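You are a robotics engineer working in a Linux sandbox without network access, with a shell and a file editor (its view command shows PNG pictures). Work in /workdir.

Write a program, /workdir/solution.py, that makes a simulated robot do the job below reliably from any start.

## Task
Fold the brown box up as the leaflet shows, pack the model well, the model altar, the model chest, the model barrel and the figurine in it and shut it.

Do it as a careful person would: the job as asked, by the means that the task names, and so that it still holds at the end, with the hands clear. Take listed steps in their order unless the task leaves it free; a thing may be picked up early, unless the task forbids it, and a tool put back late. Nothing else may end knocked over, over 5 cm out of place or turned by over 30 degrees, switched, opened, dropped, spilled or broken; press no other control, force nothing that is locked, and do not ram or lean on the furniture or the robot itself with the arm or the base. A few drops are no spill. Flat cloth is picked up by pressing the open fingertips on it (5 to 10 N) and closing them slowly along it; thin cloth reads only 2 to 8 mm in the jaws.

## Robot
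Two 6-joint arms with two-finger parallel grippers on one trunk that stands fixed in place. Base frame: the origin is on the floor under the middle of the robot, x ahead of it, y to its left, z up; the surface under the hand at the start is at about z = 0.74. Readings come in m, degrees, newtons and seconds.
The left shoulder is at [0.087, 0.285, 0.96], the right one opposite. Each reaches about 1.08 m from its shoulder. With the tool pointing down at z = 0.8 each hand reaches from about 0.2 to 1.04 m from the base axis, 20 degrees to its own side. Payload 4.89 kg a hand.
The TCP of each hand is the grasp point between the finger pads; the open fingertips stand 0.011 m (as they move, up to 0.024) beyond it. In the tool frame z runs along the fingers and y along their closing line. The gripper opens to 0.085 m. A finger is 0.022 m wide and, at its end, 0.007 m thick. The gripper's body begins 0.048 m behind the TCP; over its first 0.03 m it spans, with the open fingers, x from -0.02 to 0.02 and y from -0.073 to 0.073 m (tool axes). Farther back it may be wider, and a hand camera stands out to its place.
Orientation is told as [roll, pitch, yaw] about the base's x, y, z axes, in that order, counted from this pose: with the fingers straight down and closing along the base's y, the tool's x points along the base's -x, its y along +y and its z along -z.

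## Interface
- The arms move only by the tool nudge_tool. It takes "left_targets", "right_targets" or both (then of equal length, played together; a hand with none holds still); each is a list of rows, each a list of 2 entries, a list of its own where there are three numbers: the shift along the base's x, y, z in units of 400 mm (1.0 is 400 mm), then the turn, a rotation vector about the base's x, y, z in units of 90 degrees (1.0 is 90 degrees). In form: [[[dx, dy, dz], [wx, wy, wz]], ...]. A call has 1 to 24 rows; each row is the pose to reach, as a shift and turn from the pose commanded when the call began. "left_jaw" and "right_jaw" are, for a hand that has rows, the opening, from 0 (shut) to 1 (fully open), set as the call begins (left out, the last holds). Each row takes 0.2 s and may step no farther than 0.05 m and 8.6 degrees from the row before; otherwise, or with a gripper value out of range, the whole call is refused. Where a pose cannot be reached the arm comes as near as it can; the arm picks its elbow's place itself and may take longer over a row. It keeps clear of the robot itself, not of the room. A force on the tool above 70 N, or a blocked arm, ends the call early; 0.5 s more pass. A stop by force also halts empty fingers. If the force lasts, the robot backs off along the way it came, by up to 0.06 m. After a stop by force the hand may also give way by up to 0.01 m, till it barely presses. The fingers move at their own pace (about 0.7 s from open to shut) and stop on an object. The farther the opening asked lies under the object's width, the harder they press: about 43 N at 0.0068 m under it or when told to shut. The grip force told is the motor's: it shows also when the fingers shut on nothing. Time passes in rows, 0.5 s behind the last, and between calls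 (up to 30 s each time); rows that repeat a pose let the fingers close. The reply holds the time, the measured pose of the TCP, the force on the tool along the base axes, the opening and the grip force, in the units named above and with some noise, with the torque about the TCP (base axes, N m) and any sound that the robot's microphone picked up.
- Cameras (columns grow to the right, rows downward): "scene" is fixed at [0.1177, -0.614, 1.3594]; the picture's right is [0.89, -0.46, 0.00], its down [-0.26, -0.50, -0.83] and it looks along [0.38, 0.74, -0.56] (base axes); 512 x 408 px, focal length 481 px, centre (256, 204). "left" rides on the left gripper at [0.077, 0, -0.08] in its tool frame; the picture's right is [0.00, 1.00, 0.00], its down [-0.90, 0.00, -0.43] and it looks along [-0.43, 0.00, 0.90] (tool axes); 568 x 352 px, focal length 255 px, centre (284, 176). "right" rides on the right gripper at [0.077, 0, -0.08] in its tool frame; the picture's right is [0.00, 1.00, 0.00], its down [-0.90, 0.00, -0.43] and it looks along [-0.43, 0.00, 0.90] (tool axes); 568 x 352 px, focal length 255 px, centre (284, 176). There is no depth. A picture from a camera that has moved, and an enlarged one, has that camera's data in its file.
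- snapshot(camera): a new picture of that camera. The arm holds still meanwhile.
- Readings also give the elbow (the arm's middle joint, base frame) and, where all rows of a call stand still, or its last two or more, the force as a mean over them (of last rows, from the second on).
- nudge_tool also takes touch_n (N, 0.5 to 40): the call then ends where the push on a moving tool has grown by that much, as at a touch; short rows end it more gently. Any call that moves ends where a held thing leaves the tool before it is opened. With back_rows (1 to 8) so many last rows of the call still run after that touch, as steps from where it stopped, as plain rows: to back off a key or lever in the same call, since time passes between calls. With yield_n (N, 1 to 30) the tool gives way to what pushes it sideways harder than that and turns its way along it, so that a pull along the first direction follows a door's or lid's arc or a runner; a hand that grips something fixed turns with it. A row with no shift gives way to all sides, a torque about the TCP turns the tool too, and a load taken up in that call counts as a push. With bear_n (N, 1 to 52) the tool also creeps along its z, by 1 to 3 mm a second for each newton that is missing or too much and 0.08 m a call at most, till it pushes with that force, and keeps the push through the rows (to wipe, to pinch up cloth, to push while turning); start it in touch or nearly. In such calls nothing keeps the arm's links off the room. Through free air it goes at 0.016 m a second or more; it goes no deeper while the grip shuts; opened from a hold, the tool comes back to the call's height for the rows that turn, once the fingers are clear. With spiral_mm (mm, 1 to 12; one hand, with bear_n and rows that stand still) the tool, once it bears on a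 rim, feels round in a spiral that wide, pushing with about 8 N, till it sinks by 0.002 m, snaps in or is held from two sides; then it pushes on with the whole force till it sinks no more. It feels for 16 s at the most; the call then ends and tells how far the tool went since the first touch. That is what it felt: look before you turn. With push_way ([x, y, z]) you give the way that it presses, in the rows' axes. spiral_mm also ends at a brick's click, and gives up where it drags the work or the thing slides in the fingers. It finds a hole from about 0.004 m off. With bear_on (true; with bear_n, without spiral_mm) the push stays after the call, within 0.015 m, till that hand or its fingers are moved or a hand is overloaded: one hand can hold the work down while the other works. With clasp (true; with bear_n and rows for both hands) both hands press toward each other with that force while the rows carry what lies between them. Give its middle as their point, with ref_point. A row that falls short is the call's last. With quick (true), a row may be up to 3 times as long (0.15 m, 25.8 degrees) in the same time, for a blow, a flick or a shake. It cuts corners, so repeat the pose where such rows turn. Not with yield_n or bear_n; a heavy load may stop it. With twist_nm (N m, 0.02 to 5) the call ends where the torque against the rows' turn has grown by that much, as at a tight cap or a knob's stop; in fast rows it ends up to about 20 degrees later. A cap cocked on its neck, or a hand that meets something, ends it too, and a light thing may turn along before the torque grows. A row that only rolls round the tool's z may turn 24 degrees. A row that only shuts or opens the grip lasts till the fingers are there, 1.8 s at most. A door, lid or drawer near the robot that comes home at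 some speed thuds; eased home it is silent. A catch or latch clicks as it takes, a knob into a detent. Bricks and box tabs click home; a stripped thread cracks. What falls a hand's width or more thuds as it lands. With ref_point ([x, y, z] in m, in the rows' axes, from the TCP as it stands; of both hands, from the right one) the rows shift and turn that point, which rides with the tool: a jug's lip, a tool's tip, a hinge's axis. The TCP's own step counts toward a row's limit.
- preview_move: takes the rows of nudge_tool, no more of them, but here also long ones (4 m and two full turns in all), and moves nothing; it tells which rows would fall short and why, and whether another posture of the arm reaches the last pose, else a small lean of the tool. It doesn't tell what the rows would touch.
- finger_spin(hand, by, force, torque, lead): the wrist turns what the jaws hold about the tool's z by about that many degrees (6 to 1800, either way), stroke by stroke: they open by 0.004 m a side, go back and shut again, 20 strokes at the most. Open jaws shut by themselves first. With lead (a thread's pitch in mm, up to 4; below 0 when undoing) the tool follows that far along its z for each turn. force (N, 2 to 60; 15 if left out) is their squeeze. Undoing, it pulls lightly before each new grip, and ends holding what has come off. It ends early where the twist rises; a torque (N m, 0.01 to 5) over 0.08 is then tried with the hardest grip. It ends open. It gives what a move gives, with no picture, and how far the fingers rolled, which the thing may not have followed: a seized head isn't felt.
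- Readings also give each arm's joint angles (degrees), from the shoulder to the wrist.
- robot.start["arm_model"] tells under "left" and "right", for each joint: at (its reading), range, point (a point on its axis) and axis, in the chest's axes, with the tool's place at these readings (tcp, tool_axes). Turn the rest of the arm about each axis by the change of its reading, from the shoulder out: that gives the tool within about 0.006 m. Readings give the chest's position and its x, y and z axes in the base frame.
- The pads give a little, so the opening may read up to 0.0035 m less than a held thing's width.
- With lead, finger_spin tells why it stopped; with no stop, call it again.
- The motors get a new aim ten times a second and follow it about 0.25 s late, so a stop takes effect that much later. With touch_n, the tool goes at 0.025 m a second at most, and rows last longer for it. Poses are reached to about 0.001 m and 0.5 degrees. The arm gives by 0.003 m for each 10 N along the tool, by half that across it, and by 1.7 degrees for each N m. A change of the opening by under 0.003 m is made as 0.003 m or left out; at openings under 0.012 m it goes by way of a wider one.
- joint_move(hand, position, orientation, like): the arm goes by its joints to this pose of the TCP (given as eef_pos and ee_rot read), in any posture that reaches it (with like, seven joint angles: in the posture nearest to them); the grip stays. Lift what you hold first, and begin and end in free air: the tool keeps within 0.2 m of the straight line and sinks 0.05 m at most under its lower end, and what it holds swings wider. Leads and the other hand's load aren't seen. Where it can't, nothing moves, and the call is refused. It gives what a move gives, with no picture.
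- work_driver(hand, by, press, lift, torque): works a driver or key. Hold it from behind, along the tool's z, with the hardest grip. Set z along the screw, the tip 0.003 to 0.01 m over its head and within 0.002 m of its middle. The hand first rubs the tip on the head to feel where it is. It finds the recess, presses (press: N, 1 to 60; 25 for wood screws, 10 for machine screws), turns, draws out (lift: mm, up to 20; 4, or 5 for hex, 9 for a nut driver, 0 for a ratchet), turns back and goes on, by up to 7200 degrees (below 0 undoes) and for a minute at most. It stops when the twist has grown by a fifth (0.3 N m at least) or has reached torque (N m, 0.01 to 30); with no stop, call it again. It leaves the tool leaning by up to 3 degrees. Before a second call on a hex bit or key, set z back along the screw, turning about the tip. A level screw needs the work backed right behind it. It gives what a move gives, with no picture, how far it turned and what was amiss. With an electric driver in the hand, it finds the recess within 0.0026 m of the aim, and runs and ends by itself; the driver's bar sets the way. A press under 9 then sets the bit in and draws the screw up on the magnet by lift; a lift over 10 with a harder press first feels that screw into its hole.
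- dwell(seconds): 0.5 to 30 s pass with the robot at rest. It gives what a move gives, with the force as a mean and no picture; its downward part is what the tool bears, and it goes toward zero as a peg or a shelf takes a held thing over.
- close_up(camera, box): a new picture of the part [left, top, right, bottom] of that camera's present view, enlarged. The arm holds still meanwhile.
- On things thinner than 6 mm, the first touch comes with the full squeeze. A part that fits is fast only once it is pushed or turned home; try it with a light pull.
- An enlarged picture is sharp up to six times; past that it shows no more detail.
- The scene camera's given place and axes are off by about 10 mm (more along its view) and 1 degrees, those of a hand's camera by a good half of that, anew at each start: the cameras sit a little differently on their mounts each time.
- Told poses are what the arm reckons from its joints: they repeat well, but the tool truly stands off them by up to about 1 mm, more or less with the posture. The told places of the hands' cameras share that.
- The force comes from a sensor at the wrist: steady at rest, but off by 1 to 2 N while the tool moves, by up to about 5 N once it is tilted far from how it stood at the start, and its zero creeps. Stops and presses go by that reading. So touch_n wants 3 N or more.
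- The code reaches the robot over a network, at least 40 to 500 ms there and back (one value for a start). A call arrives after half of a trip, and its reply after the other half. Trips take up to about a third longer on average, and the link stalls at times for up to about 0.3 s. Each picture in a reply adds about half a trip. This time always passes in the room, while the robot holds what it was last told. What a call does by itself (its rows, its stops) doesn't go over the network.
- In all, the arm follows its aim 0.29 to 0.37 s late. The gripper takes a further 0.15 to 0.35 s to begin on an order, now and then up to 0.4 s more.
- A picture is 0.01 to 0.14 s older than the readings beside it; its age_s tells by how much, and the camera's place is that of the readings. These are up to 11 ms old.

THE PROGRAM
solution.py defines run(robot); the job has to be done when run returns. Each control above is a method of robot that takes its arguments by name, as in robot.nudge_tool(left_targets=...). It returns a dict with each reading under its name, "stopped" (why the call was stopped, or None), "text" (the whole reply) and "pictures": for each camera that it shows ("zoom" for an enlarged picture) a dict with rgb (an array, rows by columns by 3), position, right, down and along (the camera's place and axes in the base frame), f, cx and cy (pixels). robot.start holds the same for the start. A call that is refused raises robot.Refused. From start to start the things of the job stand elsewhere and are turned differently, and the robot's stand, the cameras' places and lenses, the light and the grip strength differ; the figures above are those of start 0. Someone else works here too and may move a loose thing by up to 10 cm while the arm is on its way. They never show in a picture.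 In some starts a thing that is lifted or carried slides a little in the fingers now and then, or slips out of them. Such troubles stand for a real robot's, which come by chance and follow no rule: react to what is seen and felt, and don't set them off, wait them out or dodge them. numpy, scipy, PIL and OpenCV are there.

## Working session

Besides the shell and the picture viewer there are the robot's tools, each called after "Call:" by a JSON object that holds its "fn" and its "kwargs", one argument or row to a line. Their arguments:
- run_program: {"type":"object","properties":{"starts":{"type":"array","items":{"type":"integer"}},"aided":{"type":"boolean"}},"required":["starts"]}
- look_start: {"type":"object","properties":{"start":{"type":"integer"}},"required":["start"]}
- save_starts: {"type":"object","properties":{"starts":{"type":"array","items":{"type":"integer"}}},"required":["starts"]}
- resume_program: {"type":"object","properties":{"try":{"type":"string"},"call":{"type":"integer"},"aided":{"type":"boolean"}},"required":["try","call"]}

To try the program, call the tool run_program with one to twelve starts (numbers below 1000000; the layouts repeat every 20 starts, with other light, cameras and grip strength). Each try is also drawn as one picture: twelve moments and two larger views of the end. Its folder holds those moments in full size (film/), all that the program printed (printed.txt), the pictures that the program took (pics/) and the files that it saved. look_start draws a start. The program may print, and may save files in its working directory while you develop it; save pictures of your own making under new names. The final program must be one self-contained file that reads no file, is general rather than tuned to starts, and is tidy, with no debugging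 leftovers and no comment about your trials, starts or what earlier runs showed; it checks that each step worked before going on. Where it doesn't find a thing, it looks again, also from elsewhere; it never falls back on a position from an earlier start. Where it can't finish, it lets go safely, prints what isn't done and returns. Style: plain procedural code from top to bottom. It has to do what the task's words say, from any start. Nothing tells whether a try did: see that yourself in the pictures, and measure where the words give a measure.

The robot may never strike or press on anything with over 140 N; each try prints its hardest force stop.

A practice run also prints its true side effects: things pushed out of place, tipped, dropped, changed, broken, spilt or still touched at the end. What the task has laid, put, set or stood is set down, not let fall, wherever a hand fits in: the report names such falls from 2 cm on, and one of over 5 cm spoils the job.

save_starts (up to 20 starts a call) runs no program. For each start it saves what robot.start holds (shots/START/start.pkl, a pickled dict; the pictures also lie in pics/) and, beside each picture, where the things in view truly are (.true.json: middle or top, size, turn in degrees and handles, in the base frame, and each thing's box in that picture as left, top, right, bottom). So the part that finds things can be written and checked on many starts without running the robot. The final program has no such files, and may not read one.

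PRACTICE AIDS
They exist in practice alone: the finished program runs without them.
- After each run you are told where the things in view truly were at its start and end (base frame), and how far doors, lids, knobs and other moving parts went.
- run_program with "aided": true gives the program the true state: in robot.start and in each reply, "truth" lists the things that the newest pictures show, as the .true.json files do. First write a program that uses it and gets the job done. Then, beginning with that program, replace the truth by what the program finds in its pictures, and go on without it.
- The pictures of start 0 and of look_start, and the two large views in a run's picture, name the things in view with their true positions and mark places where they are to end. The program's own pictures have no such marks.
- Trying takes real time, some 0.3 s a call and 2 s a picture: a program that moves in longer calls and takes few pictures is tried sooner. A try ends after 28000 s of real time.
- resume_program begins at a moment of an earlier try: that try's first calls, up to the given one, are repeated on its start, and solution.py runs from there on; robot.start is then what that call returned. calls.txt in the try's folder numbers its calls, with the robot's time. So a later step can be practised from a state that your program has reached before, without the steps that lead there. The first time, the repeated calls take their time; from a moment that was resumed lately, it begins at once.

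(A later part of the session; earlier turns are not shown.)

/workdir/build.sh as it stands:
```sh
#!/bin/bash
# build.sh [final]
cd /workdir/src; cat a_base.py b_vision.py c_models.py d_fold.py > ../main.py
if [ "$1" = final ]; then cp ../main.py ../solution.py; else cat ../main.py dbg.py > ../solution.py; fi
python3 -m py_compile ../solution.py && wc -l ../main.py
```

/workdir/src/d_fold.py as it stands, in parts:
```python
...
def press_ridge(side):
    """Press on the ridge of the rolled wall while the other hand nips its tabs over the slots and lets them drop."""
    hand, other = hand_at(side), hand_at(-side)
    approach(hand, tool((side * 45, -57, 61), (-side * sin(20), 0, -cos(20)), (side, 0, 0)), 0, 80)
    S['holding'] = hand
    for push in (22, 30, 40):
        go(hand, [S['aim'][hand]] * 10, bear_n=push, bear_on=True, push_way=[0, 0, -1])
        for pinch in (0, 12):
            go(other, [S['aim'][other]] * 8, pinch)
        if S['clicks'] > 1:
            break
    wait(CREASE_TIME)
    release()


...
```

```bash
cd /workdir && cat src/b_vision.py
```

```text
# ---------------------------------------------------------------- pictures

def take_picture(hand):
    picture = S['robot'].snapshot(camera=hand)['pictures'][hand]
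    left, _, right = np.linalg.svd(np.column_stack([picture['right'], picture['down'], picture['along']]))
    return {'hand': hand, 'rgb': np.float32(picture['rgb'] * S['gains'][hand]), 'axes': left @ right,
            'place': np.array(picture['position']) * 1000, 'f': picture['f'],
            'middle': np.array([picture['cx'], picture['cy']]) - 0.5}


def camera(picture, mounts=None):
    """Place and axes of the camera, corrected for the way it sits on its mount."""
    mount = (mounts or S['mounts'])[picture['hand']]
    return picture['place'] + picture['axes'] @ mount[:3], picture['axes'] @ turn(mount[3:6])


def project(picture, points, mounts=None):
    place, axes = camera(picture, mounts)
    rays = (points - place) @ axes
    return rays[..., :2] / np.maximum(rays[..., 2:], 1) * picture['f'] + picture['middle']


def overhead(picture, image, height=0.0, grid=GRID):
    """The image laid out on a level grid at this height over the table."""
    pixels = project(picture, np.dstack([grid, np.full(grid.shape[:2], TABLE + height)]))
    return cv2.remap(np.float32(image), np.float32(np.clip(pixels, -9, 9999)), None, cv2.INTER_LINEAR)


def sample(image, pixels):
    return map_coordinates(np.float32(image), [pixels[..., 1], pixels[..., 0]], order=1)


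def cell_of(places):
    """Column and row in the map."""
    return ((places[..., :2] - CORNER) / CELL)[..., ::-1]


def disc(radius, cell=CELL):
    size = 2 * int(round(radius / cell)) + 1
    return cv2.getStructuringElement(cv2.MORPH_ELLIPSE, (size, size))


def coloured(rgb, what):
    """The pixels that have the colour of the mat, of the card or of one of the models."""
    r, g, b = np.moveaxis(cv2.GaussianBlur(rgb, (0, 0), 0.6), -1, 0)
    if what == 'mat':
        return (g - r > 0.15 * g + 2) & (b < 1.08 * g + 3)
    if what == 'card':
        return (r - g > 0.05 * r) & (g - b > 0.1 * g) & (g > 0.7 * r) & (b > 0.42 * r) & (r > 45)
    if what == 'shaded card':
        return (r > 1.08 * g) & (g > 1.15 * b) & (g > 0.62 * r) & (r > 18)
    if what == 'figurine':
        return (b > 1.3 * g + 5) & (r > g)
    if what == 'model well':
        return (b > 1.15 * r + 12) & (b > 1.08 * g + 6) & (g > r)
    if what == 'model chest':
        return (r > 1.6 * g + 5) & (g < 1.35 * b) & (r > 1.4 * b)
    if what == 'model barrel':
        return (0.62 * r < g) & (g < 0.78 * r) & (0.62 * g < b) & (b < 0.9 * g) & (r > 45)
    return (np.ptp([r, g, b], axis=0) < 0.16 * g) & (g > 110)


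def silhouette(shape, to_pixels, pose=None, angles=None, above=-np.inf):
    """Mask of the box's panels, or of those alone that reach above some height."""
    mask = np.zeros(shape[:2], np.uint8)
    for corners in folded(OUTLINES, pose, angles):
        if corners[:, 2].max() > TABLE + above:
            cv2.fillPoly(mask, [np.int32(np.round(16 * np.clip(to_pixels(corners), -9999, 9999)))], 1, shift=4)
    return mask


def behind_walls(picture):
    """The pixels that show a raised panel of the box."""
    walls = silhouette(picture['rgb'].shape, lambda points: project(picture, points), above=12)
    return cv2.dilate(walls, disc(3, 1)) > 0


def shadow(picture, pose=None, angles=None):
    """The part of the map that the box hides from this camera."""
    eye = camera(picture)[0]
    return silhouette(GRID.shape, lambda points: cell_of(
        eye + (points - eye) * (eye[2] - TABLE) / np.maximum(eye[2] - points[:, 2:], 20)), pose, angles)


# ---------------------------------------------------------------- finding the box

def scan_angle(pictures, scores, name):
    """Set a panel to the angle at which the box covers the most card and the least mat."""
    expected = S['angles'][name]

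    def merit(angle):
        angles = {**S['angles'], name: angle}
        cover = sum(score[shadow(picture, angles=angles) > 0].sum() for picture, score in zip(pictures, scores))
        return cover - 2 * abs(angle - expected)

    S['angles'][name] = max([expected, *range(0, 121, 2)], key=merit)


def search_pose(pictures, scores, span):
    """Move the box to where its silhouette fits clearly better, trying turns of up to span."""
    spectra = [np.fft.rfft2(score) for score in scores]
    size = np.array(GRID.shape[:2])
    found = []
    for twist in np.arange(-span, span + 1, 2.0):
        pose = S['pose'] + (0, 0, twist)
        masks = [shadow(picture, pose) for picture in pictures]
        match = np.fft.irfft2(sum(spectrum * np.conj(np.fft.rfft2(2.0 * mask - cv2.dilate(mask, disc(10))))
                                  for spectrum, mask in zip(spectra, masks)))
        shift = (np.array(np.unravel_index(match.argmax(), match.shape)) + size // 2) % size - size // 2
        found.append((match.max(), pose + (*(shift * CELL), 0)))
        if twist == 0:
            found.append((1.03 * match[0, 0], pose))
    x, y, yaw = max(found, key=lambda entry: entry[0])[1]
    S['pose'] = np.array([x, y, wrap(yaw)])


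def find_edges(picture, window):
    """Look for the step from card to mat across each edge of the box's silhouette.

    Returns which marks and faces were found, their pixels and the edges' outward normals.
    """
    mask = silhouette(picture['rgb'].shape, lambda points: project(picture, points))
    lower, upper, ahead = np.moveaxis(project(picture, np.concatenate(folded(MARKS))), 1, 0)
    normal = unit((ahead - lower)[:, ::-1] * (1, -1) + 1e-9)
    middle = (lower + upper) / 2
    outward = sample(mask, middle - 3 * normal) - sample(mask, middle + 3 * normal)
    normal *= np.sign(outward)[:, None]
    face = (((upper - lower) * normal).sum(1) > 0).astype(int)
    edge = np.where(face[:, None], upper, lower)
    offsets = np.arange(-window - 3, window + 3.1, 0.5)
    redness = cv2.GaussianBlur(picture['rgb'][..., 0] - picture['rgb'][..., 1], (0, 0), 0.7)
    profile = sample(redness, edge[:, None] + normal[:, None] * offsets[:, None])
    first = (np.minimum(profile[:, :-12] - 5, -profile[:, 12:] - 12) + profile[:, 5:-7] - profile[:, 7:-5]).argmax(1)
    steps = np.take_along_axis(profile, first[:, None] + np.arange(13), 1)
    inside, outside = steps[:, :1], steps[:, -1:]
    offset = offsets[first] + (np.clip((steps - outside) / np.maximum(inside - outside, 1), 0, 1).sum(1) - 0.5) / 2
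    keep = np.flatnonzero((abs(outward) > 0.9) & (inside[:, 0] > 5) & (outside[:, 0] < -13))
    return keep, face[keep], (edge + normal * offset[:, None])[keep], normal[keep]


def fit_edges(pictures, windows, names=(), calibrate=False):
    """Fit the box's pose, the named creases and, if asked, the cameras' mounts to the edges in the pictures.

    Returns for each picture how many marks agree with the fit.
    """
    start = np.concatenate([S['pose'], [S['angles'][name] for name in names]]
                           + [S['mounts'][hand] for hand in HANDS if calibrate])
    trust = np.concatenate([(0.02, 0.02, 0.02), np.full(len(names), 0.3)]
                           + [(0.1, 0.1, 0.1, 0.5, 0.5, 0.5, 3) for _ in HANDS if calibrate])

    def unpack(values):
        mounts = dict(zip(HANDS, values[-14:].reshape(2, 7))) if calibrate else S['mounts']
        return values[:3], {**S['angles'], **dict(zip(names, values[3:]))}, mounts

    def misfits(values):
        pose, angles, mounts = unpack(values)
        marks = np.concatenate(folded(MARKS, pose, angles))
        return [((project(picture, marks[keep, face], mounts) - pixels) * normal).sum(1) + mounts[picture['hand']][6]
                for picture, (keep, face, pixels, normal) in zip(pictures, edges)]

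    values, leeway = start, np.full(len(start), np.inf)
    leeway[3:3 + len(names)] = 12
    for window in windows:
        edges = [find_edges(picture, window) for picture in pictures]
        values = least_squares(lambda v: np.concatenate(misfits(v) + [(v - start) * trust]), values,
                               bounds=(start - leeway, start + leeway), loss='cauchy', f_scale=window / 6,
                               max_nfev=25).x
        S['pose'], S['angles'], S['mounts'] = unpack(values)
    return [int((abs(misfit) < 1).sum()) for misfit in misfits(values)]


def locate(pictures, expected=None, span=30, windows=(5, 3, 3), least=100):
    """Find the box in the pictures, with the true angles of the panels named in expected."""
    expected = expected or {}
    S['angles'].update(expected)
    before = S['pose'], dict(S['angles'])
    scores = [overhead(picture, 1.3 * coloured(picture['rgb'], 'card') - 0.7 * coloured(picture['rgb'], 'mat') - 0.3)
              for picture in pictures]
    for name in expected:
        scan_angle(pictures, scores, name)
    search_pose(pictures, scores, span)
    for name in expected:
        scan_angle(pictures, scores, name)
    if np.mean(fit_edges(pictures, windows, list(expected))) >= least:
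        return True
    S['pose'], S['angles'] = before
    return False


def confirm_box(pictures, least=100):
    before = S['pose']
    if not locate(pictures, least=least) or np.linalg.norm((S['pose'] - before)[:2]) > 10:
        raise Mishap('the box is not where it was')


def survey_pictures(offset=0):
    """Pictures of the whole mat from both hands."""
    pictures = []
    for x in (390, 545, 700):
        move({hand: [upright((x, (170 + offset) * SIDE_OF[hand]), 305)] for hand in HANDS},
             dict.fromkeys(HANDS, FULL_OPENING))
        pictures += [take_picture(hand) for hand in HANDS]
    return pictures


def box_pictures():
    move({hand: [lookout(hand)] for hand in HANDS}, dict.fromkeys(HANDS, 0))
    return [take_picture(hand) for hand in HANDS]


def inspect(expected=None):
    """Look at the box with both hands, and from farther off if that doesn't show it."""
    if not locate(box_pictures(), expected) and not locate(survey_pictures(), expected, span=180):
        raise Unfinished('the box is not to be seen')


def find_blank():
    """Find the flat blank, calibrate the hands' cameras on its outline and map the free mat."""
    for attempt in range(TRIES):
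        S['pose'] = np.array([550.0, 0.0, 0.0])
        S['mounts'] = {hand: np.array([0, 0, 0, 0, 0, 0, 0.45]) for hand in HANDS}
        overview = survey_pictures(30 * attempt)
        if not locate(overview, span=180, windows=(12,), least=10):
            continue
        x, y = np.clip(to_base((0, 50, 0))[:2], (420, -100), (620, 100))
        close = []
        for hand, side in SIDE_OF.items():
            stand_off(other_hand(hand))
            for pose in (upright((x, y), 210, 90 * side), upright((x, y + 20 * side), 150), lookout(hand)):
                go(hand, [pose])
                close.append(take_picture(hand))
        agreeing = fit_edges(overview + close, (14, 8, 4, 3), calibrate=True)
        if min(agreeing[len(overview):]) >= 40 and min(agreeing[:2]) >= 40:
            balance_colours(close)
            map_mat(overview + close)
            return
    raise Unfinished('the blank is not to be seen')


def balance_colours(pictures):
    """Take out each camera's colour cast, going by the colour of the card."""
    for hand in HANDS:
        pixels = np.concatenate([overhead(picture, picture['rgb'])[shadow(picture) > 0]
                                 for picture in pictures if picture['hand'] == hand])
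        pixels = pixels[(pixels[:, 0] > 100) & (pixels[:, 0] < 250)]
        S['gains'][hand] = np.median(CARD_COLOUR * pixels[:, 1:2] / np.maximum(pixels, 1), 0)


def map_mat(pictures):
    """Note the mat's near and left edge, the tall things on it and how much room each place has."""
    mat = np.any([overhead(picture, coloured(picture['rgb'], 'mat')) > 0.5 for picture in pictures], 0)
    mat = cv2.morphologyEx(np.uint8(mat), cv2.MORPH_OPEN, disc(4))
    rows, columns = np.flatnonzero(mat.sum(1) * CELL > 150), np.flatnonzero(mat.sum(0) * CELL > 150)
    S['near'], left = GRID[rows[0], 0, 0], GRID[0, columns[-1], 1]
    x, y = np.moveaxis(GRID, -1, 0)
    covered = np.uint8((mat == 0) & (shadow(pictures[0]) == 0) & (x > S['near'] + 10) & (y < left - 10))
    tall = cv2.dilate(cv2.morphologyEx(covered, cv2.MORPH_OPEN, disc(22)), disc(6)) & covered
    S['room'] = cv2.distanceTransform(np.uint8((tall == 0) & (y < left)), cv2.DIST_L2, 5) * CELL
    rim = GRID[tall > cv2.erode(tall, disc(2))][::2]
    S['tall'] = np.column_stack([rim, np.full(len(rim), TABLE + 76)])


# ---------------------------------------------------------------- finding the models

def spot_models(pictures):
    """Find each model by its colour on the mat or in the box. Returns those that were not seen."""
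    mat, views = np.zeros(GRID.shape[:2], bool), 0.0
    tints = dict.fromkeys(MODELS, 0.0)
    for picture in pictures:
        clear = (np.indices(picture['rgb'].shape[:2])[0] < picture['middle'][1] + 40) & ~behind_walls(picture)
        mat |= overhead(picture, coloured(picture['rgb'], 'mat'), 12) > 0.5
        views = views + overhead(picture, clear, 15)
        for name in MODELS:
            tints[name] = tints[name] + overhead(picture, coloured(picture['rgb'], name) & clear, 15)
    possible = ~mat & (S['room'] > 4) & (GRID[..., 0] > S['near'])
    missing = []
    for name in ('model chest', 'figurine', 'model well', 'model barrel', 'model altar'):
        if name in S['placed']:
            S['models'][name][:2] = to_base((*S['placed'][name], 0))[:2]
        else:
            share = np.float32(possible * tints[name] / np.maximum(views, 1))
            share = cv2.GaussianBlur(share, (0, 0), 8 / CELL) - cv2.GaussianBlur(share, (0, 0), 20 / CELL)
            away = np.linalg.norm(GRID - S['models'].get(name, to_base((0, 50, 0)))[:2], axis=2)
            best = np.unravel_index((share / (1 + (away / 330) ** 6)).argmax(), share.shape)
            if share[best] < 0.04:
                missing.append(name)
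                continue
            if name not in S['models'] or away[best] > 8:
                S['models'][name] = np.array([*GRID[best], np.nan, *MODELS[name][:2]])
        possible &= np.linalg.norm(GRID - S['models'][name][:2], axis=2) > MODELS[name][1] / 2 + 7
    return missing


def survey():
    """Bring the places of the box and the models up to date, looking again for any that is missing."""
    for attempt in range(TRIES):
        pictures = survey_pictures((0, 90, -50, 160)[attempt])
        locate(pictures)
        missing = spot_models(pictures)
        if not missing:
            return
    raise Unfinished(f'not to be seen: {", ".join(missing)}')


def measure_model(picture, name, height):
    """Place, heading, width and length of a model near its known place, or None if it isn't there."""
    cell = 0.5
    grid = S['models'][name][:2] + cell * (np.stack(np.indices((201, 201)), -1) - 100)

    def seen(mask):
        return np.uint8(overhead(picture, mask, height, grid) > 0.5)

    def shape(mask, operation, radius):
        return cv2.morphologyEx(mask, operation, disc(radius, cell))

    rgb = picture['rgb']
    foreign = seen(behind_walls(picture))
    if name != 'model well':
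        # The well's rim is as grey as the altar, so it is told by the water within.
        foreign |= shape(shape(seen(coloured(rgb, 'model well')), cv2.MORPH_OPEN, 1.5), cv2.MORPH_DILATE, 8)
    seam, speck = {'model chest': (2.5, 2), 'model altar': (1.5, 4)}.get(name, (0.5, 2))
    tint = shape(shape(seen(coloured(rgb, name)) & ~foreign, cv2.MORPH_CLOSE, seam), cv2.MORPH_OPEN, speck)
    ground = seen(coloured(rgb, 'mat') | coloured(rgb, 'shaded card')) | foreign
    rim = shape(tint, cv2.MORPH_DILATE, 11 if name in ('figurine', 'model well') else 3)
    solid = shape(tint | rim & ~ground, cv2.MORPH_CLOSE, 2)
    contours = cv2.findContours(solid, cv2.RETR_EXTERNAL, cv2.CHAIN_APPROX_NONE)[0]
    count, labels = cv2.connectedComponents(shape(cv2.drawContours(solid, contours, -1, 1, -1), cv2.MORPH_OPEN, 4))
    found = []
    for label in range(1, count):
        (x, y), sizes, angle = cv2.minAreaRect(np.float32(grid[labels == label]))
        area = tint[labels == label].sum() * cell ** 2
        if area > 25 and 14 < min(sizes) and max(sizes) < MODELS[name][1] + 18:
            standing = (np.sort(sizes) < np.add(MODELS[name][:2], 6)).all()
            found.append((area, np.array([x, y, angle + 90 * (sizes[1] > sizes[0]),
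                                          *(MODELS[name][:2] if standing else sorted(sizes))])))
    return max(found, key=lambda entry: entry[0])[1] if found else None


def find_from_above(name):
    """Measure a model from straight above, with the nearer hand. Returns that hand."""
    hand = 'left' if S['models'][name][1] > S['pose'][1] else 'right'
    stand_off(other_hand(hand))
    for _ in range(3):
        place = S['models'][name][:2]
        go(hand, [upright(place + (66, 0), CRUISE - 20, opening=FULL_OPENING)], FULL_OPENING)
        model = measure_model(take_picture(hand), name, MODELS[name][2])
        if model is None:
            break
        S['models'][name] = model
        if np.linalg.norm(model[:2] - place) < 12:
            return hand
    S['placed'].pop(name, None)
    raise Mishap(f'the {name} is not where it was')
```

```bash
cd /workdir && cat src/c_models.py; cat src/dbg.py
```

```text
# ---------------------------------------------------------------- handling the models

def box_edges():
    return np.concatenate(folded(MARKS))[:, 1]


def obstacles(but):
    """Points on the box, on the other models and on the tall things around."""
    points = [box_edges(), S['tall']]
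    angles = np.arange(0, 360, 10)
    for name, (x, y, heading, width, length) in S['models'].items():
        if name != but:
            ring = np.column_stack([cos(angles), sin(angles)])
            if np.isnan(heading) or length < 1.2 * width:
                ring = ring * length / 2
            else:
                ring = ring / abs(ring).max(1)[:, None] * (length / 2, width / 2) @ turn(UP, heading)[:2, :2].T
            points.append(np.column_stack([ring + (x, y), np.full(len(ring), TABLE + CARD + MODELS[name][2])]))
    return np.concatenate(points)


def clearance(points, place, height, heading, opening, load=0.0):
    """The least gap between the points and the upright gripper, with a load so long in its fingers."""
    x, y, z = ((points - (*place, TABLE + height)) @ turn(UP, heading)).T
    half_x = np.maximum(np.interp(z, (38, 40, 95, 100), (11, 19.5, 19.5, 37.5)), load / 2)
    half_y = opening / 2 + np.interp(z, (0, 37, 45, 51, 70, 90), (7.5, 15, 28, 32, 46, 62))
    fingers = np.max([abs(x) - half_x, abs(y) - half_y, -z], 0)
    hand_camera = np.max([abs(x + 60) - 42, abs(y) - 28, 80 - z], 0)
    return min(fingers.min(), hand_camera.min())


def grip_height(name):
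    return 4.0 if name == 'figurine' else 8.0


def best_grip(name, points, wanted=0):
    """Clearance from the points, heading and opening of the best grip across a model's narrow side."""
    x, y, along, width, length = S['models'][name]
    headings = np.arange(-90, 91, 10.0) if length < 1.2 * width else wrap(along + np.array([0, 180]))
    grips = [(clearance(points, (x, y), grip_height(name), heading, width + spare), heading, width + spare)
             for heading in headings if abs(heading) <= 110 for spare in (22, 16, 10)]
    return max(grips, key=lambda grip: 100 * min(grip[0], 7) + 15 * grip[2] - 0.1 * abs(grip[1] - wanted))


def pick_up(hand, name, wanted):
    """Grip a model with a heading near the wanted one. Returns that heading."""
    x, y, _, width, _ = S['models'][name]
    _, heading, opening = best_grip(name, obstacles(name), wanted)
    go(hand, [upright((x, y), CRUISE - 20, heading, width)], opening)
    if feel_way(hand, upright((x, y), 60, heading, width)):
        raise Mishap(f'something is in the way over the {name}')
    check = measure_model(take_picture(hand), name, MODELS[name][2] / 2)
    if check is None or np.linalg.norm(check[:2] - (x, y)) > 10:
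        raise Mishap(f'the {name} is no longer under the fingers')
    sync(hand)
    if feel_way(hand, upright((x, y), grip_height(name), heading, width)) > 3:
        raise Mishap(f'the fingers met something at the {name}')
    set_jaw(hand, 0)
    if gap(hand) < 5:
        raise Mishap(f'the fingers shut on nothing at the {name}')
    S['carrying'] = hand
    withdraw(hand, 4)
    return heading


def carry(hand, name, places, first, last):
    """Carry the held model along the places, as low as is safe, turning from one heading to the other."""
    width, length = S['models'][name][3:]
    way = np.concatenate([[0], np.cumsum(np.linalg.norm(np.diff(places, axis=0), axis=1) + 0.01)])
    marks = np.linspace(0, way[-1], 16)
    track = np.column_stack([np.interp(marks, way, np.array(places)[:, axis]) for axis in (0, 1)])
    headings = np.linspace(first, last, len(track))
    points = obstacles(name)
    height = next((height for height in range(10, 200, 4) if all(
        clearance(points, place, height, heading, width, length) > 12 for place, heading in zip(track, headings))), 200)
    poses = [upright(place, height + grip_height(name), heading, width) for place, heading in zip(track, headings)]
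    if feel_way(hand, poses[0]):
        raise Mishap(f'the {name} caught on something')
    go(hand, poses + poses[-1:], step=25)
    if gap(hand) < 5:
        raise Mishap(f'the {name} has left the fingers')


def set_down(hand, name, place, heading, floor):
    """Lower the held model till it stands, and let it go."""
    width = S['models'][name][3]
    standing = floor + grip_height(name)
    sync(hand)
    if feel_way(hand, upright(place, standing + 14, heading, width)):
        raise Mishap(f'the {name} met something on its way down')
    feel_way(hand, upright(place, standing - 1, heading, width), step=1.5)
    set_jaw(hand, max(gap(hand) + 10, width + 7))
    S['carrying'] = None
    S['models'][name][:3] = (*place, heading)
    go(hand, [upright(place, 60, heading, width)], step=15)
    rise(hand, CRUISE)


def zone_distance(zones, places):
    """How far places on the table are from the nearest zone: a box pose and a rectangle in its frame."""
    distances = []
    for pose, (low_x, high_x, low_y, high_y) in zones:
        local = to_box(places, pose)
        distances.append(np.linalg.norm(local - np.clip(local, (low_x, low_y), (high_x, high_y)), axis=-1))
    return np.min(distances, 0)


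def parking_place(hand, name, zones):
    """The nearest place for a model that is off the zones and leaves room for the fingers."""
    places = GRID[::3, ::3].reshape(-1, 2)
    lack = np.maximum(MODELS[name][1] / 2 + 22 - zone_distance(zones, places), 0) * 4
    lack += np.maximum(45 - S['room'][::3, ::3].ravel(), 0) * 2 + np.maximum(S['near'] + 35 - places[:, 0], 0) * 4
    lack += np.maximum(places[:, 0] - 780, 0) + np.maximum(-places[:, 1] * SIDE_OF[hand], 0)
    for other, model in S['models'].items():
        if other != name:
            lack += np.maximum(62 - np.linalg.norm(places - model[:2], axis=1), 0) * 2
    return places[(10 * lack + np.linalg.norm(places - S['models'][name][:2], axis=1)).argmin()]


def clear_zones(needed, later=()):
    """Set the models that stand in the needed zones aside, out of the later ones too."""
    for _ in range(3 * TRIES):
        names = [name for name, model in S['models'].items()
                 if zone_distance(needed, model[:2]) < MODELS[name][1] / 2 + 5]
        if not names:
            return
        name = names[0]
        try:
            hand = find_from_above(name)
            place = parking_place(hand, name, [*needed, *later])
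            heading = pick_up(hand, name, 0)
            carry(hand, name, [S['models'][name][:2], place], heading, heading)
            set_down(hand, name, place, heading, 0)
            find_from_above(name)
        except Mishap as mishap:
            recover(mishap)
            survey()
    raise Unfinished('the models could not be set aside')


def is_packed(name):
    """Whether a model lies in the box, clear of where the lid's wings and flap come down."""
    x, y, heading, width, length = S['models'][name]
    across, along = to_box((x, y))
    twist = heading - S['pose'][2]
    half_x = np.hypot(length * cos(twist), width * sin(twist)) / 2
    half_y = np.hypot(length * sin(twist), width * cos(twist)) / 2
    return abs(across) + half_x < 67 and -46 < along - half_y and along + half_y < 58


def packing_place(name, heading):
    """The model's own place in the box, or the nearest one at which it and the fingers have room."""
    width, length = S['models'][name][3:]
    points = obstacles(name)
    points = points[(abs(to_box(points)) < 150).all(1)]
    spots = [(x, y) for x in np.arange(-44, 45, 2) for y in np.arange(-40 + length / 2, 45.1 - length / 2, 1.5)]
    spot = max(spots, key=lambda spot: 20 * min(clearance(
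        points, to_base((*spot, 0))[:2], CARD + grip_height(name), heading, width + 7, length), 2.5)
        - np.linalg.norm(np.subtract(spot, MODELS[name][3])))
    return to_base((*spot, 0))[:2]


def put_in_box(hand, name):
    S['placed'].pop(name, None)
    heading = wrist_heading(hand, S['pose'][2] + 90)
    first = pick_up(hand, name, heading)
    start, end = S['models'][name][:2], packing_place(name, heading)
    x, y = to_box(start)
    round_the_lid = [to_base((np.sign(x) * max(abs(x), 140), 0, 0))[:2]] if y > 60 else []
    carry(hand, name, [start, *round_the_lid, end], first, heading)
    set_down(hand, name, end, heading, CARD)
    S['placed'][name] = to_box(end)


def make_room(name):
    """Slide the box away from a model that lies too close to it."""
    x, y = to_box(S['models'][name][:2])
    goal = to_base((-45 * np.sign(x), 0, 0) if abs(x) > 76 else (0, -45 * np.sign(y), 0))
    bring(np.array([*goal[:2], S['pose'][2]]), 1 if x > 0 else -1)
    survey()


def pack_model(name):
    """Set a model down in the box and see that it is there."""
    for _ in range(TRIES):
        hand = find_from_above(name)
        place = to_box(S['models'][name][:2])
        if is_packed(name) and (name in S['placed'] or best_grip(name, obstacles(name))[0] < 0):
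            S['placed'][name] = place
            return
        if (abs(place) > (76, 61)).any() and best_grip(name, box_edges())[0] < 1:
            make_room(name)
        else:
            put_in_box(hand, name)
    raise Mishap(f'the {name} does not stay in its place')


def pack_models():
    for _ in range(4 * TRIES):
        survey()
        try:
            for name in MODELS:
                pack_model(name)
            confirm_box(box_pictures())
            return
        except Mishap as mishap:
            recover(mishap)
    raise Unfinished('the models could not all be packed')




# ======================= DEV ONLY
import sys as _sys, time as _time, pickle as _pickle, traceback as _tb
np.set_printoptions(precision=1, suppress=True, linewidth=220)
_L = []
_T = {'seen': {}, 'truth': {}, 'n': 0, 'pic': 0}
def _log(*a): _L.append(' '.join(str(x) for x in a))
def _ab(n): return ''.join(w[0] for w in n.split())
class _Robot:
    def __init__(s, r): s.r = r; s.start = r.start; s.Refused = r.Refused
    def __getattr__(s, k):
        def f(**a):
            x = getattr(s.r, k)(**a); _T['n'] += 1
            if 'truth' in x: _T['truth'] = {t['name'].replace('brown box ', ''): t for t in x['truth']}
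            if k in ('nudge_tool', 'dwell'):
                fr = _sys._getframe(1); names = []
                while fr and len(names) < 2:
                    if fr.f_code.co_name not in ('move', 'go', 'wait', 'withdraw', '<lambda>', 'action', 'attempt', 'w'): names.append(fr.f_code.co_name)
                    fr = fr.f_back
                line = f"  {_T['n']} t{x['time']:.0f} {'<'.join(names)}"
                for h in HANDS:
                    if (h + '_targets' in a or k == 'dwell') and 'pose' in S:
                        Q = Rotation.from_euler('xyz', x[h + '_ee_rot'], degrees=True).as_matrix() @ TOOL_DOWN
                        p = np.array(x[h + '_eef_pos']) * 1000 + Q[:, 2] * finger_reach(x[h + '_opening'] * 1000)
                        line += ' %s(%.1f %.1f %.1f)' % (h[0], *to_box(p), p[2] - TABLE) + ' F(%.0f %.0f %.0f)' % tuple(np.array(x[h + '_force']) @ turn(UP, S['pose'][2])) + ' o%.1f' % (x[h + '_opening'] * 1000)
                for n, t in sorted(_T['truth'].items()):
                    if 'now' in t and abs(t['now'] - _T['seen'].get(n, 0)) > 2.5: _T['seen'][n] = t['now']; line += ' %s:%.0f' % (_ab(n), t['now'])
                ex = [l[:150] for l in x['text'].split('\n') if l and not l.startswith(('time', 'left_', 'right_', 'chest', 'left joints', 'right joints')) and 'stops so far' not in l]
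                ex = ['TOUCH' if 'as much as was asked' in e else e for e in ex]
                _log(line + (' >>' + '|'.join(ex) if ex else ''))
            return x
        return f
def _state():
    s = 'pose %s' % S['pose'] + ' ' + ' '.join('%s:%.0f' % (_ab(n), a) + ('/%.0f' % _T['truth'][n]['now'] if n in _T['truth'] else '') for n, a in S['angles'].items())
    b = _T['truth'].get('brown box')
    return s + (' true %s %s' % (np.array(b['centre'][:2]) * 1000, b['yaw']) if b else '')
def _wrap(name, after):
    g = globals()[name]
    def w(*a, **k):
        r = g(*a, **k); after(a, r); return r
    globals()[name] = w
def _models():
    o = ''
    for n, m in S['models'].items():
        o += ' %s%s' % (n.split()[-1], m[:2]) + ('e%s' % (m[:2] - np.array(_T['truth'][n]['centre'][:2]) * 1000) if n in _T['truth'] else '')
    return o
_ST = {}
import copy as _copy
def _keep(): _ST[_T['n']] = _copy.deepcopy({k: v for k, v in S.items() if k not in ('robot', 'reply', 'room', 'tall')})
_wrap('inspect', lambda a, r: _keep())
_wrap('survey', lambda a, r: _keep())
_wrap('locate', lambda a, r: _log('LOCATE', _T['n'], 'pic', _T['pic'] - len(a[0]), len(a[0]), r, _T.get('agree'), _state()))
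_wrap('fit_edges', lambda a, r: _T.update(agree=r))
_wrap('find_blank', lambda a, r: _log('CALIB', _T['agree'], _state(), {h: m.round(2).tolist() for h, m in S['mounts'].items()}, 'near', S['near']))
_wrap('spot_models', lambda a, r: _log('MODELS', r, _models()))
_wrap('measure_model', lambda a, r: _log('MEASURE', _T['n'], 'pic', _T['pic'] - 1, a[1], r, [(np.array(t['centre']) * 1000, t['yaw'], t['tilt']) for n, t in _T['truth'].items() if n == a[1]]))
_wrap('take_picture', lambda a, r: _T.update(pic=_T['pic'] + 1))
_wrap('plan_work', lambda a, r: _log('PLAN', r))
_wrap('parking_place', lambda a, r: _log('PARK', a[1], r))
_CASES = []
def _case(name):
    g = globals()[name]
    def w(*a):
        _CASES.append((name, _T['n'], _T['pic'], a[1:], _copy.deepcopy({k: S[k] for k in ('pose', 'angles', 'models', 'mounts', 'gains', 'near')}), {n: t for n, t in _T['truth'].items() if n in MODELS}))
        return g(*a)
    globals()[name] = w
_case('measure_model'); _case('spot_models')
_rec = recover
def recover(m): _log('MISHAP', _T['n'], m); _rec(m)
_run = run
def run(robot):
    t = _time.time()
    try:
        if '_RESUME' in globals():
            import zlib, base64
            S.clear(); S.update(_pickle.loads(zlib.decompress(base64.b64decode(_RESUME)))); S['room'] = S['room'].astype('f4')
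            _T['n'] = _CALL; S.update(robot=_Robot(robot), reply=robot.start)
            try: exec(_CODE, globals())
            except (Unfinished, Mishap) as e: _log('STOPPED', e); print('STOPPED', e)
        else: _run(_Robot(robot))
    except Exception: _log(_tb.format_exc()); print(_tb.format_exc()[-600:])
    _log('END', _state(), _models(), 'real %.0f' % (_time.time() - t))
    open('log.txt', 'w').write('\n'.join(_L) + '\n')
    _pickle.dump((_ST, np.uint8(np.clip(S['room'], 0, 255)), S['tall']), open('state.pkl', 'wb'))
    _pickle.dump(_CASES, open('cases.pkl', 'wb'))
```

```bash
cd /workdir && sed -i 's/tool((side \* 45, -57, 61)/tool((side * 45, -55.5, 61)/' src/d_fold.py && grep -n "side \* 45, -55" src/d_fold.py && ./build.sh final && python3 - <<'E'
import ast,re
src=open('/workdir/solution.py').read()
t=ast.parse(src)
names=[n.name for n in t.body if isinstance(n,(ast.FunctionDef,ast.ClassDef))]+[x.id for n in t.body if isinstance(n,ast.Assign) for x in n.targets if isinstance(x,ast.Name)]
for n in names:
    if len(re.findall(r'\b'+n+r'\b',src))<2: print('unused',n)
# unused locals
for f in ast.walk(t):
    if isinstance(f,ast.FunctionDef):
        st={x.id for x in ast.walk(f) if isinstance(x,ast.Name) and isinstance(x.ctx,ast.Store)}|{a.arg for a in f.args.args}
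        ld={x.id for x in ast.walk(f) if isinstance(x,ast.Name) and isinstance(x.ctx,ast.Load)}
        if st-ld-{'_'}: print(f.name, st-ld)
E
rm -rf /tmp/src_052; cp -r src /tmp/src_052
```

```text
341:    approach(hand, tool((side * 45, -55.5, 61), (-side * sin(20), 0, -cos(20)), (side, 0, 0)), 0, 80)
1423 ../main.py
unused run
unused BLANK_ZONES
```

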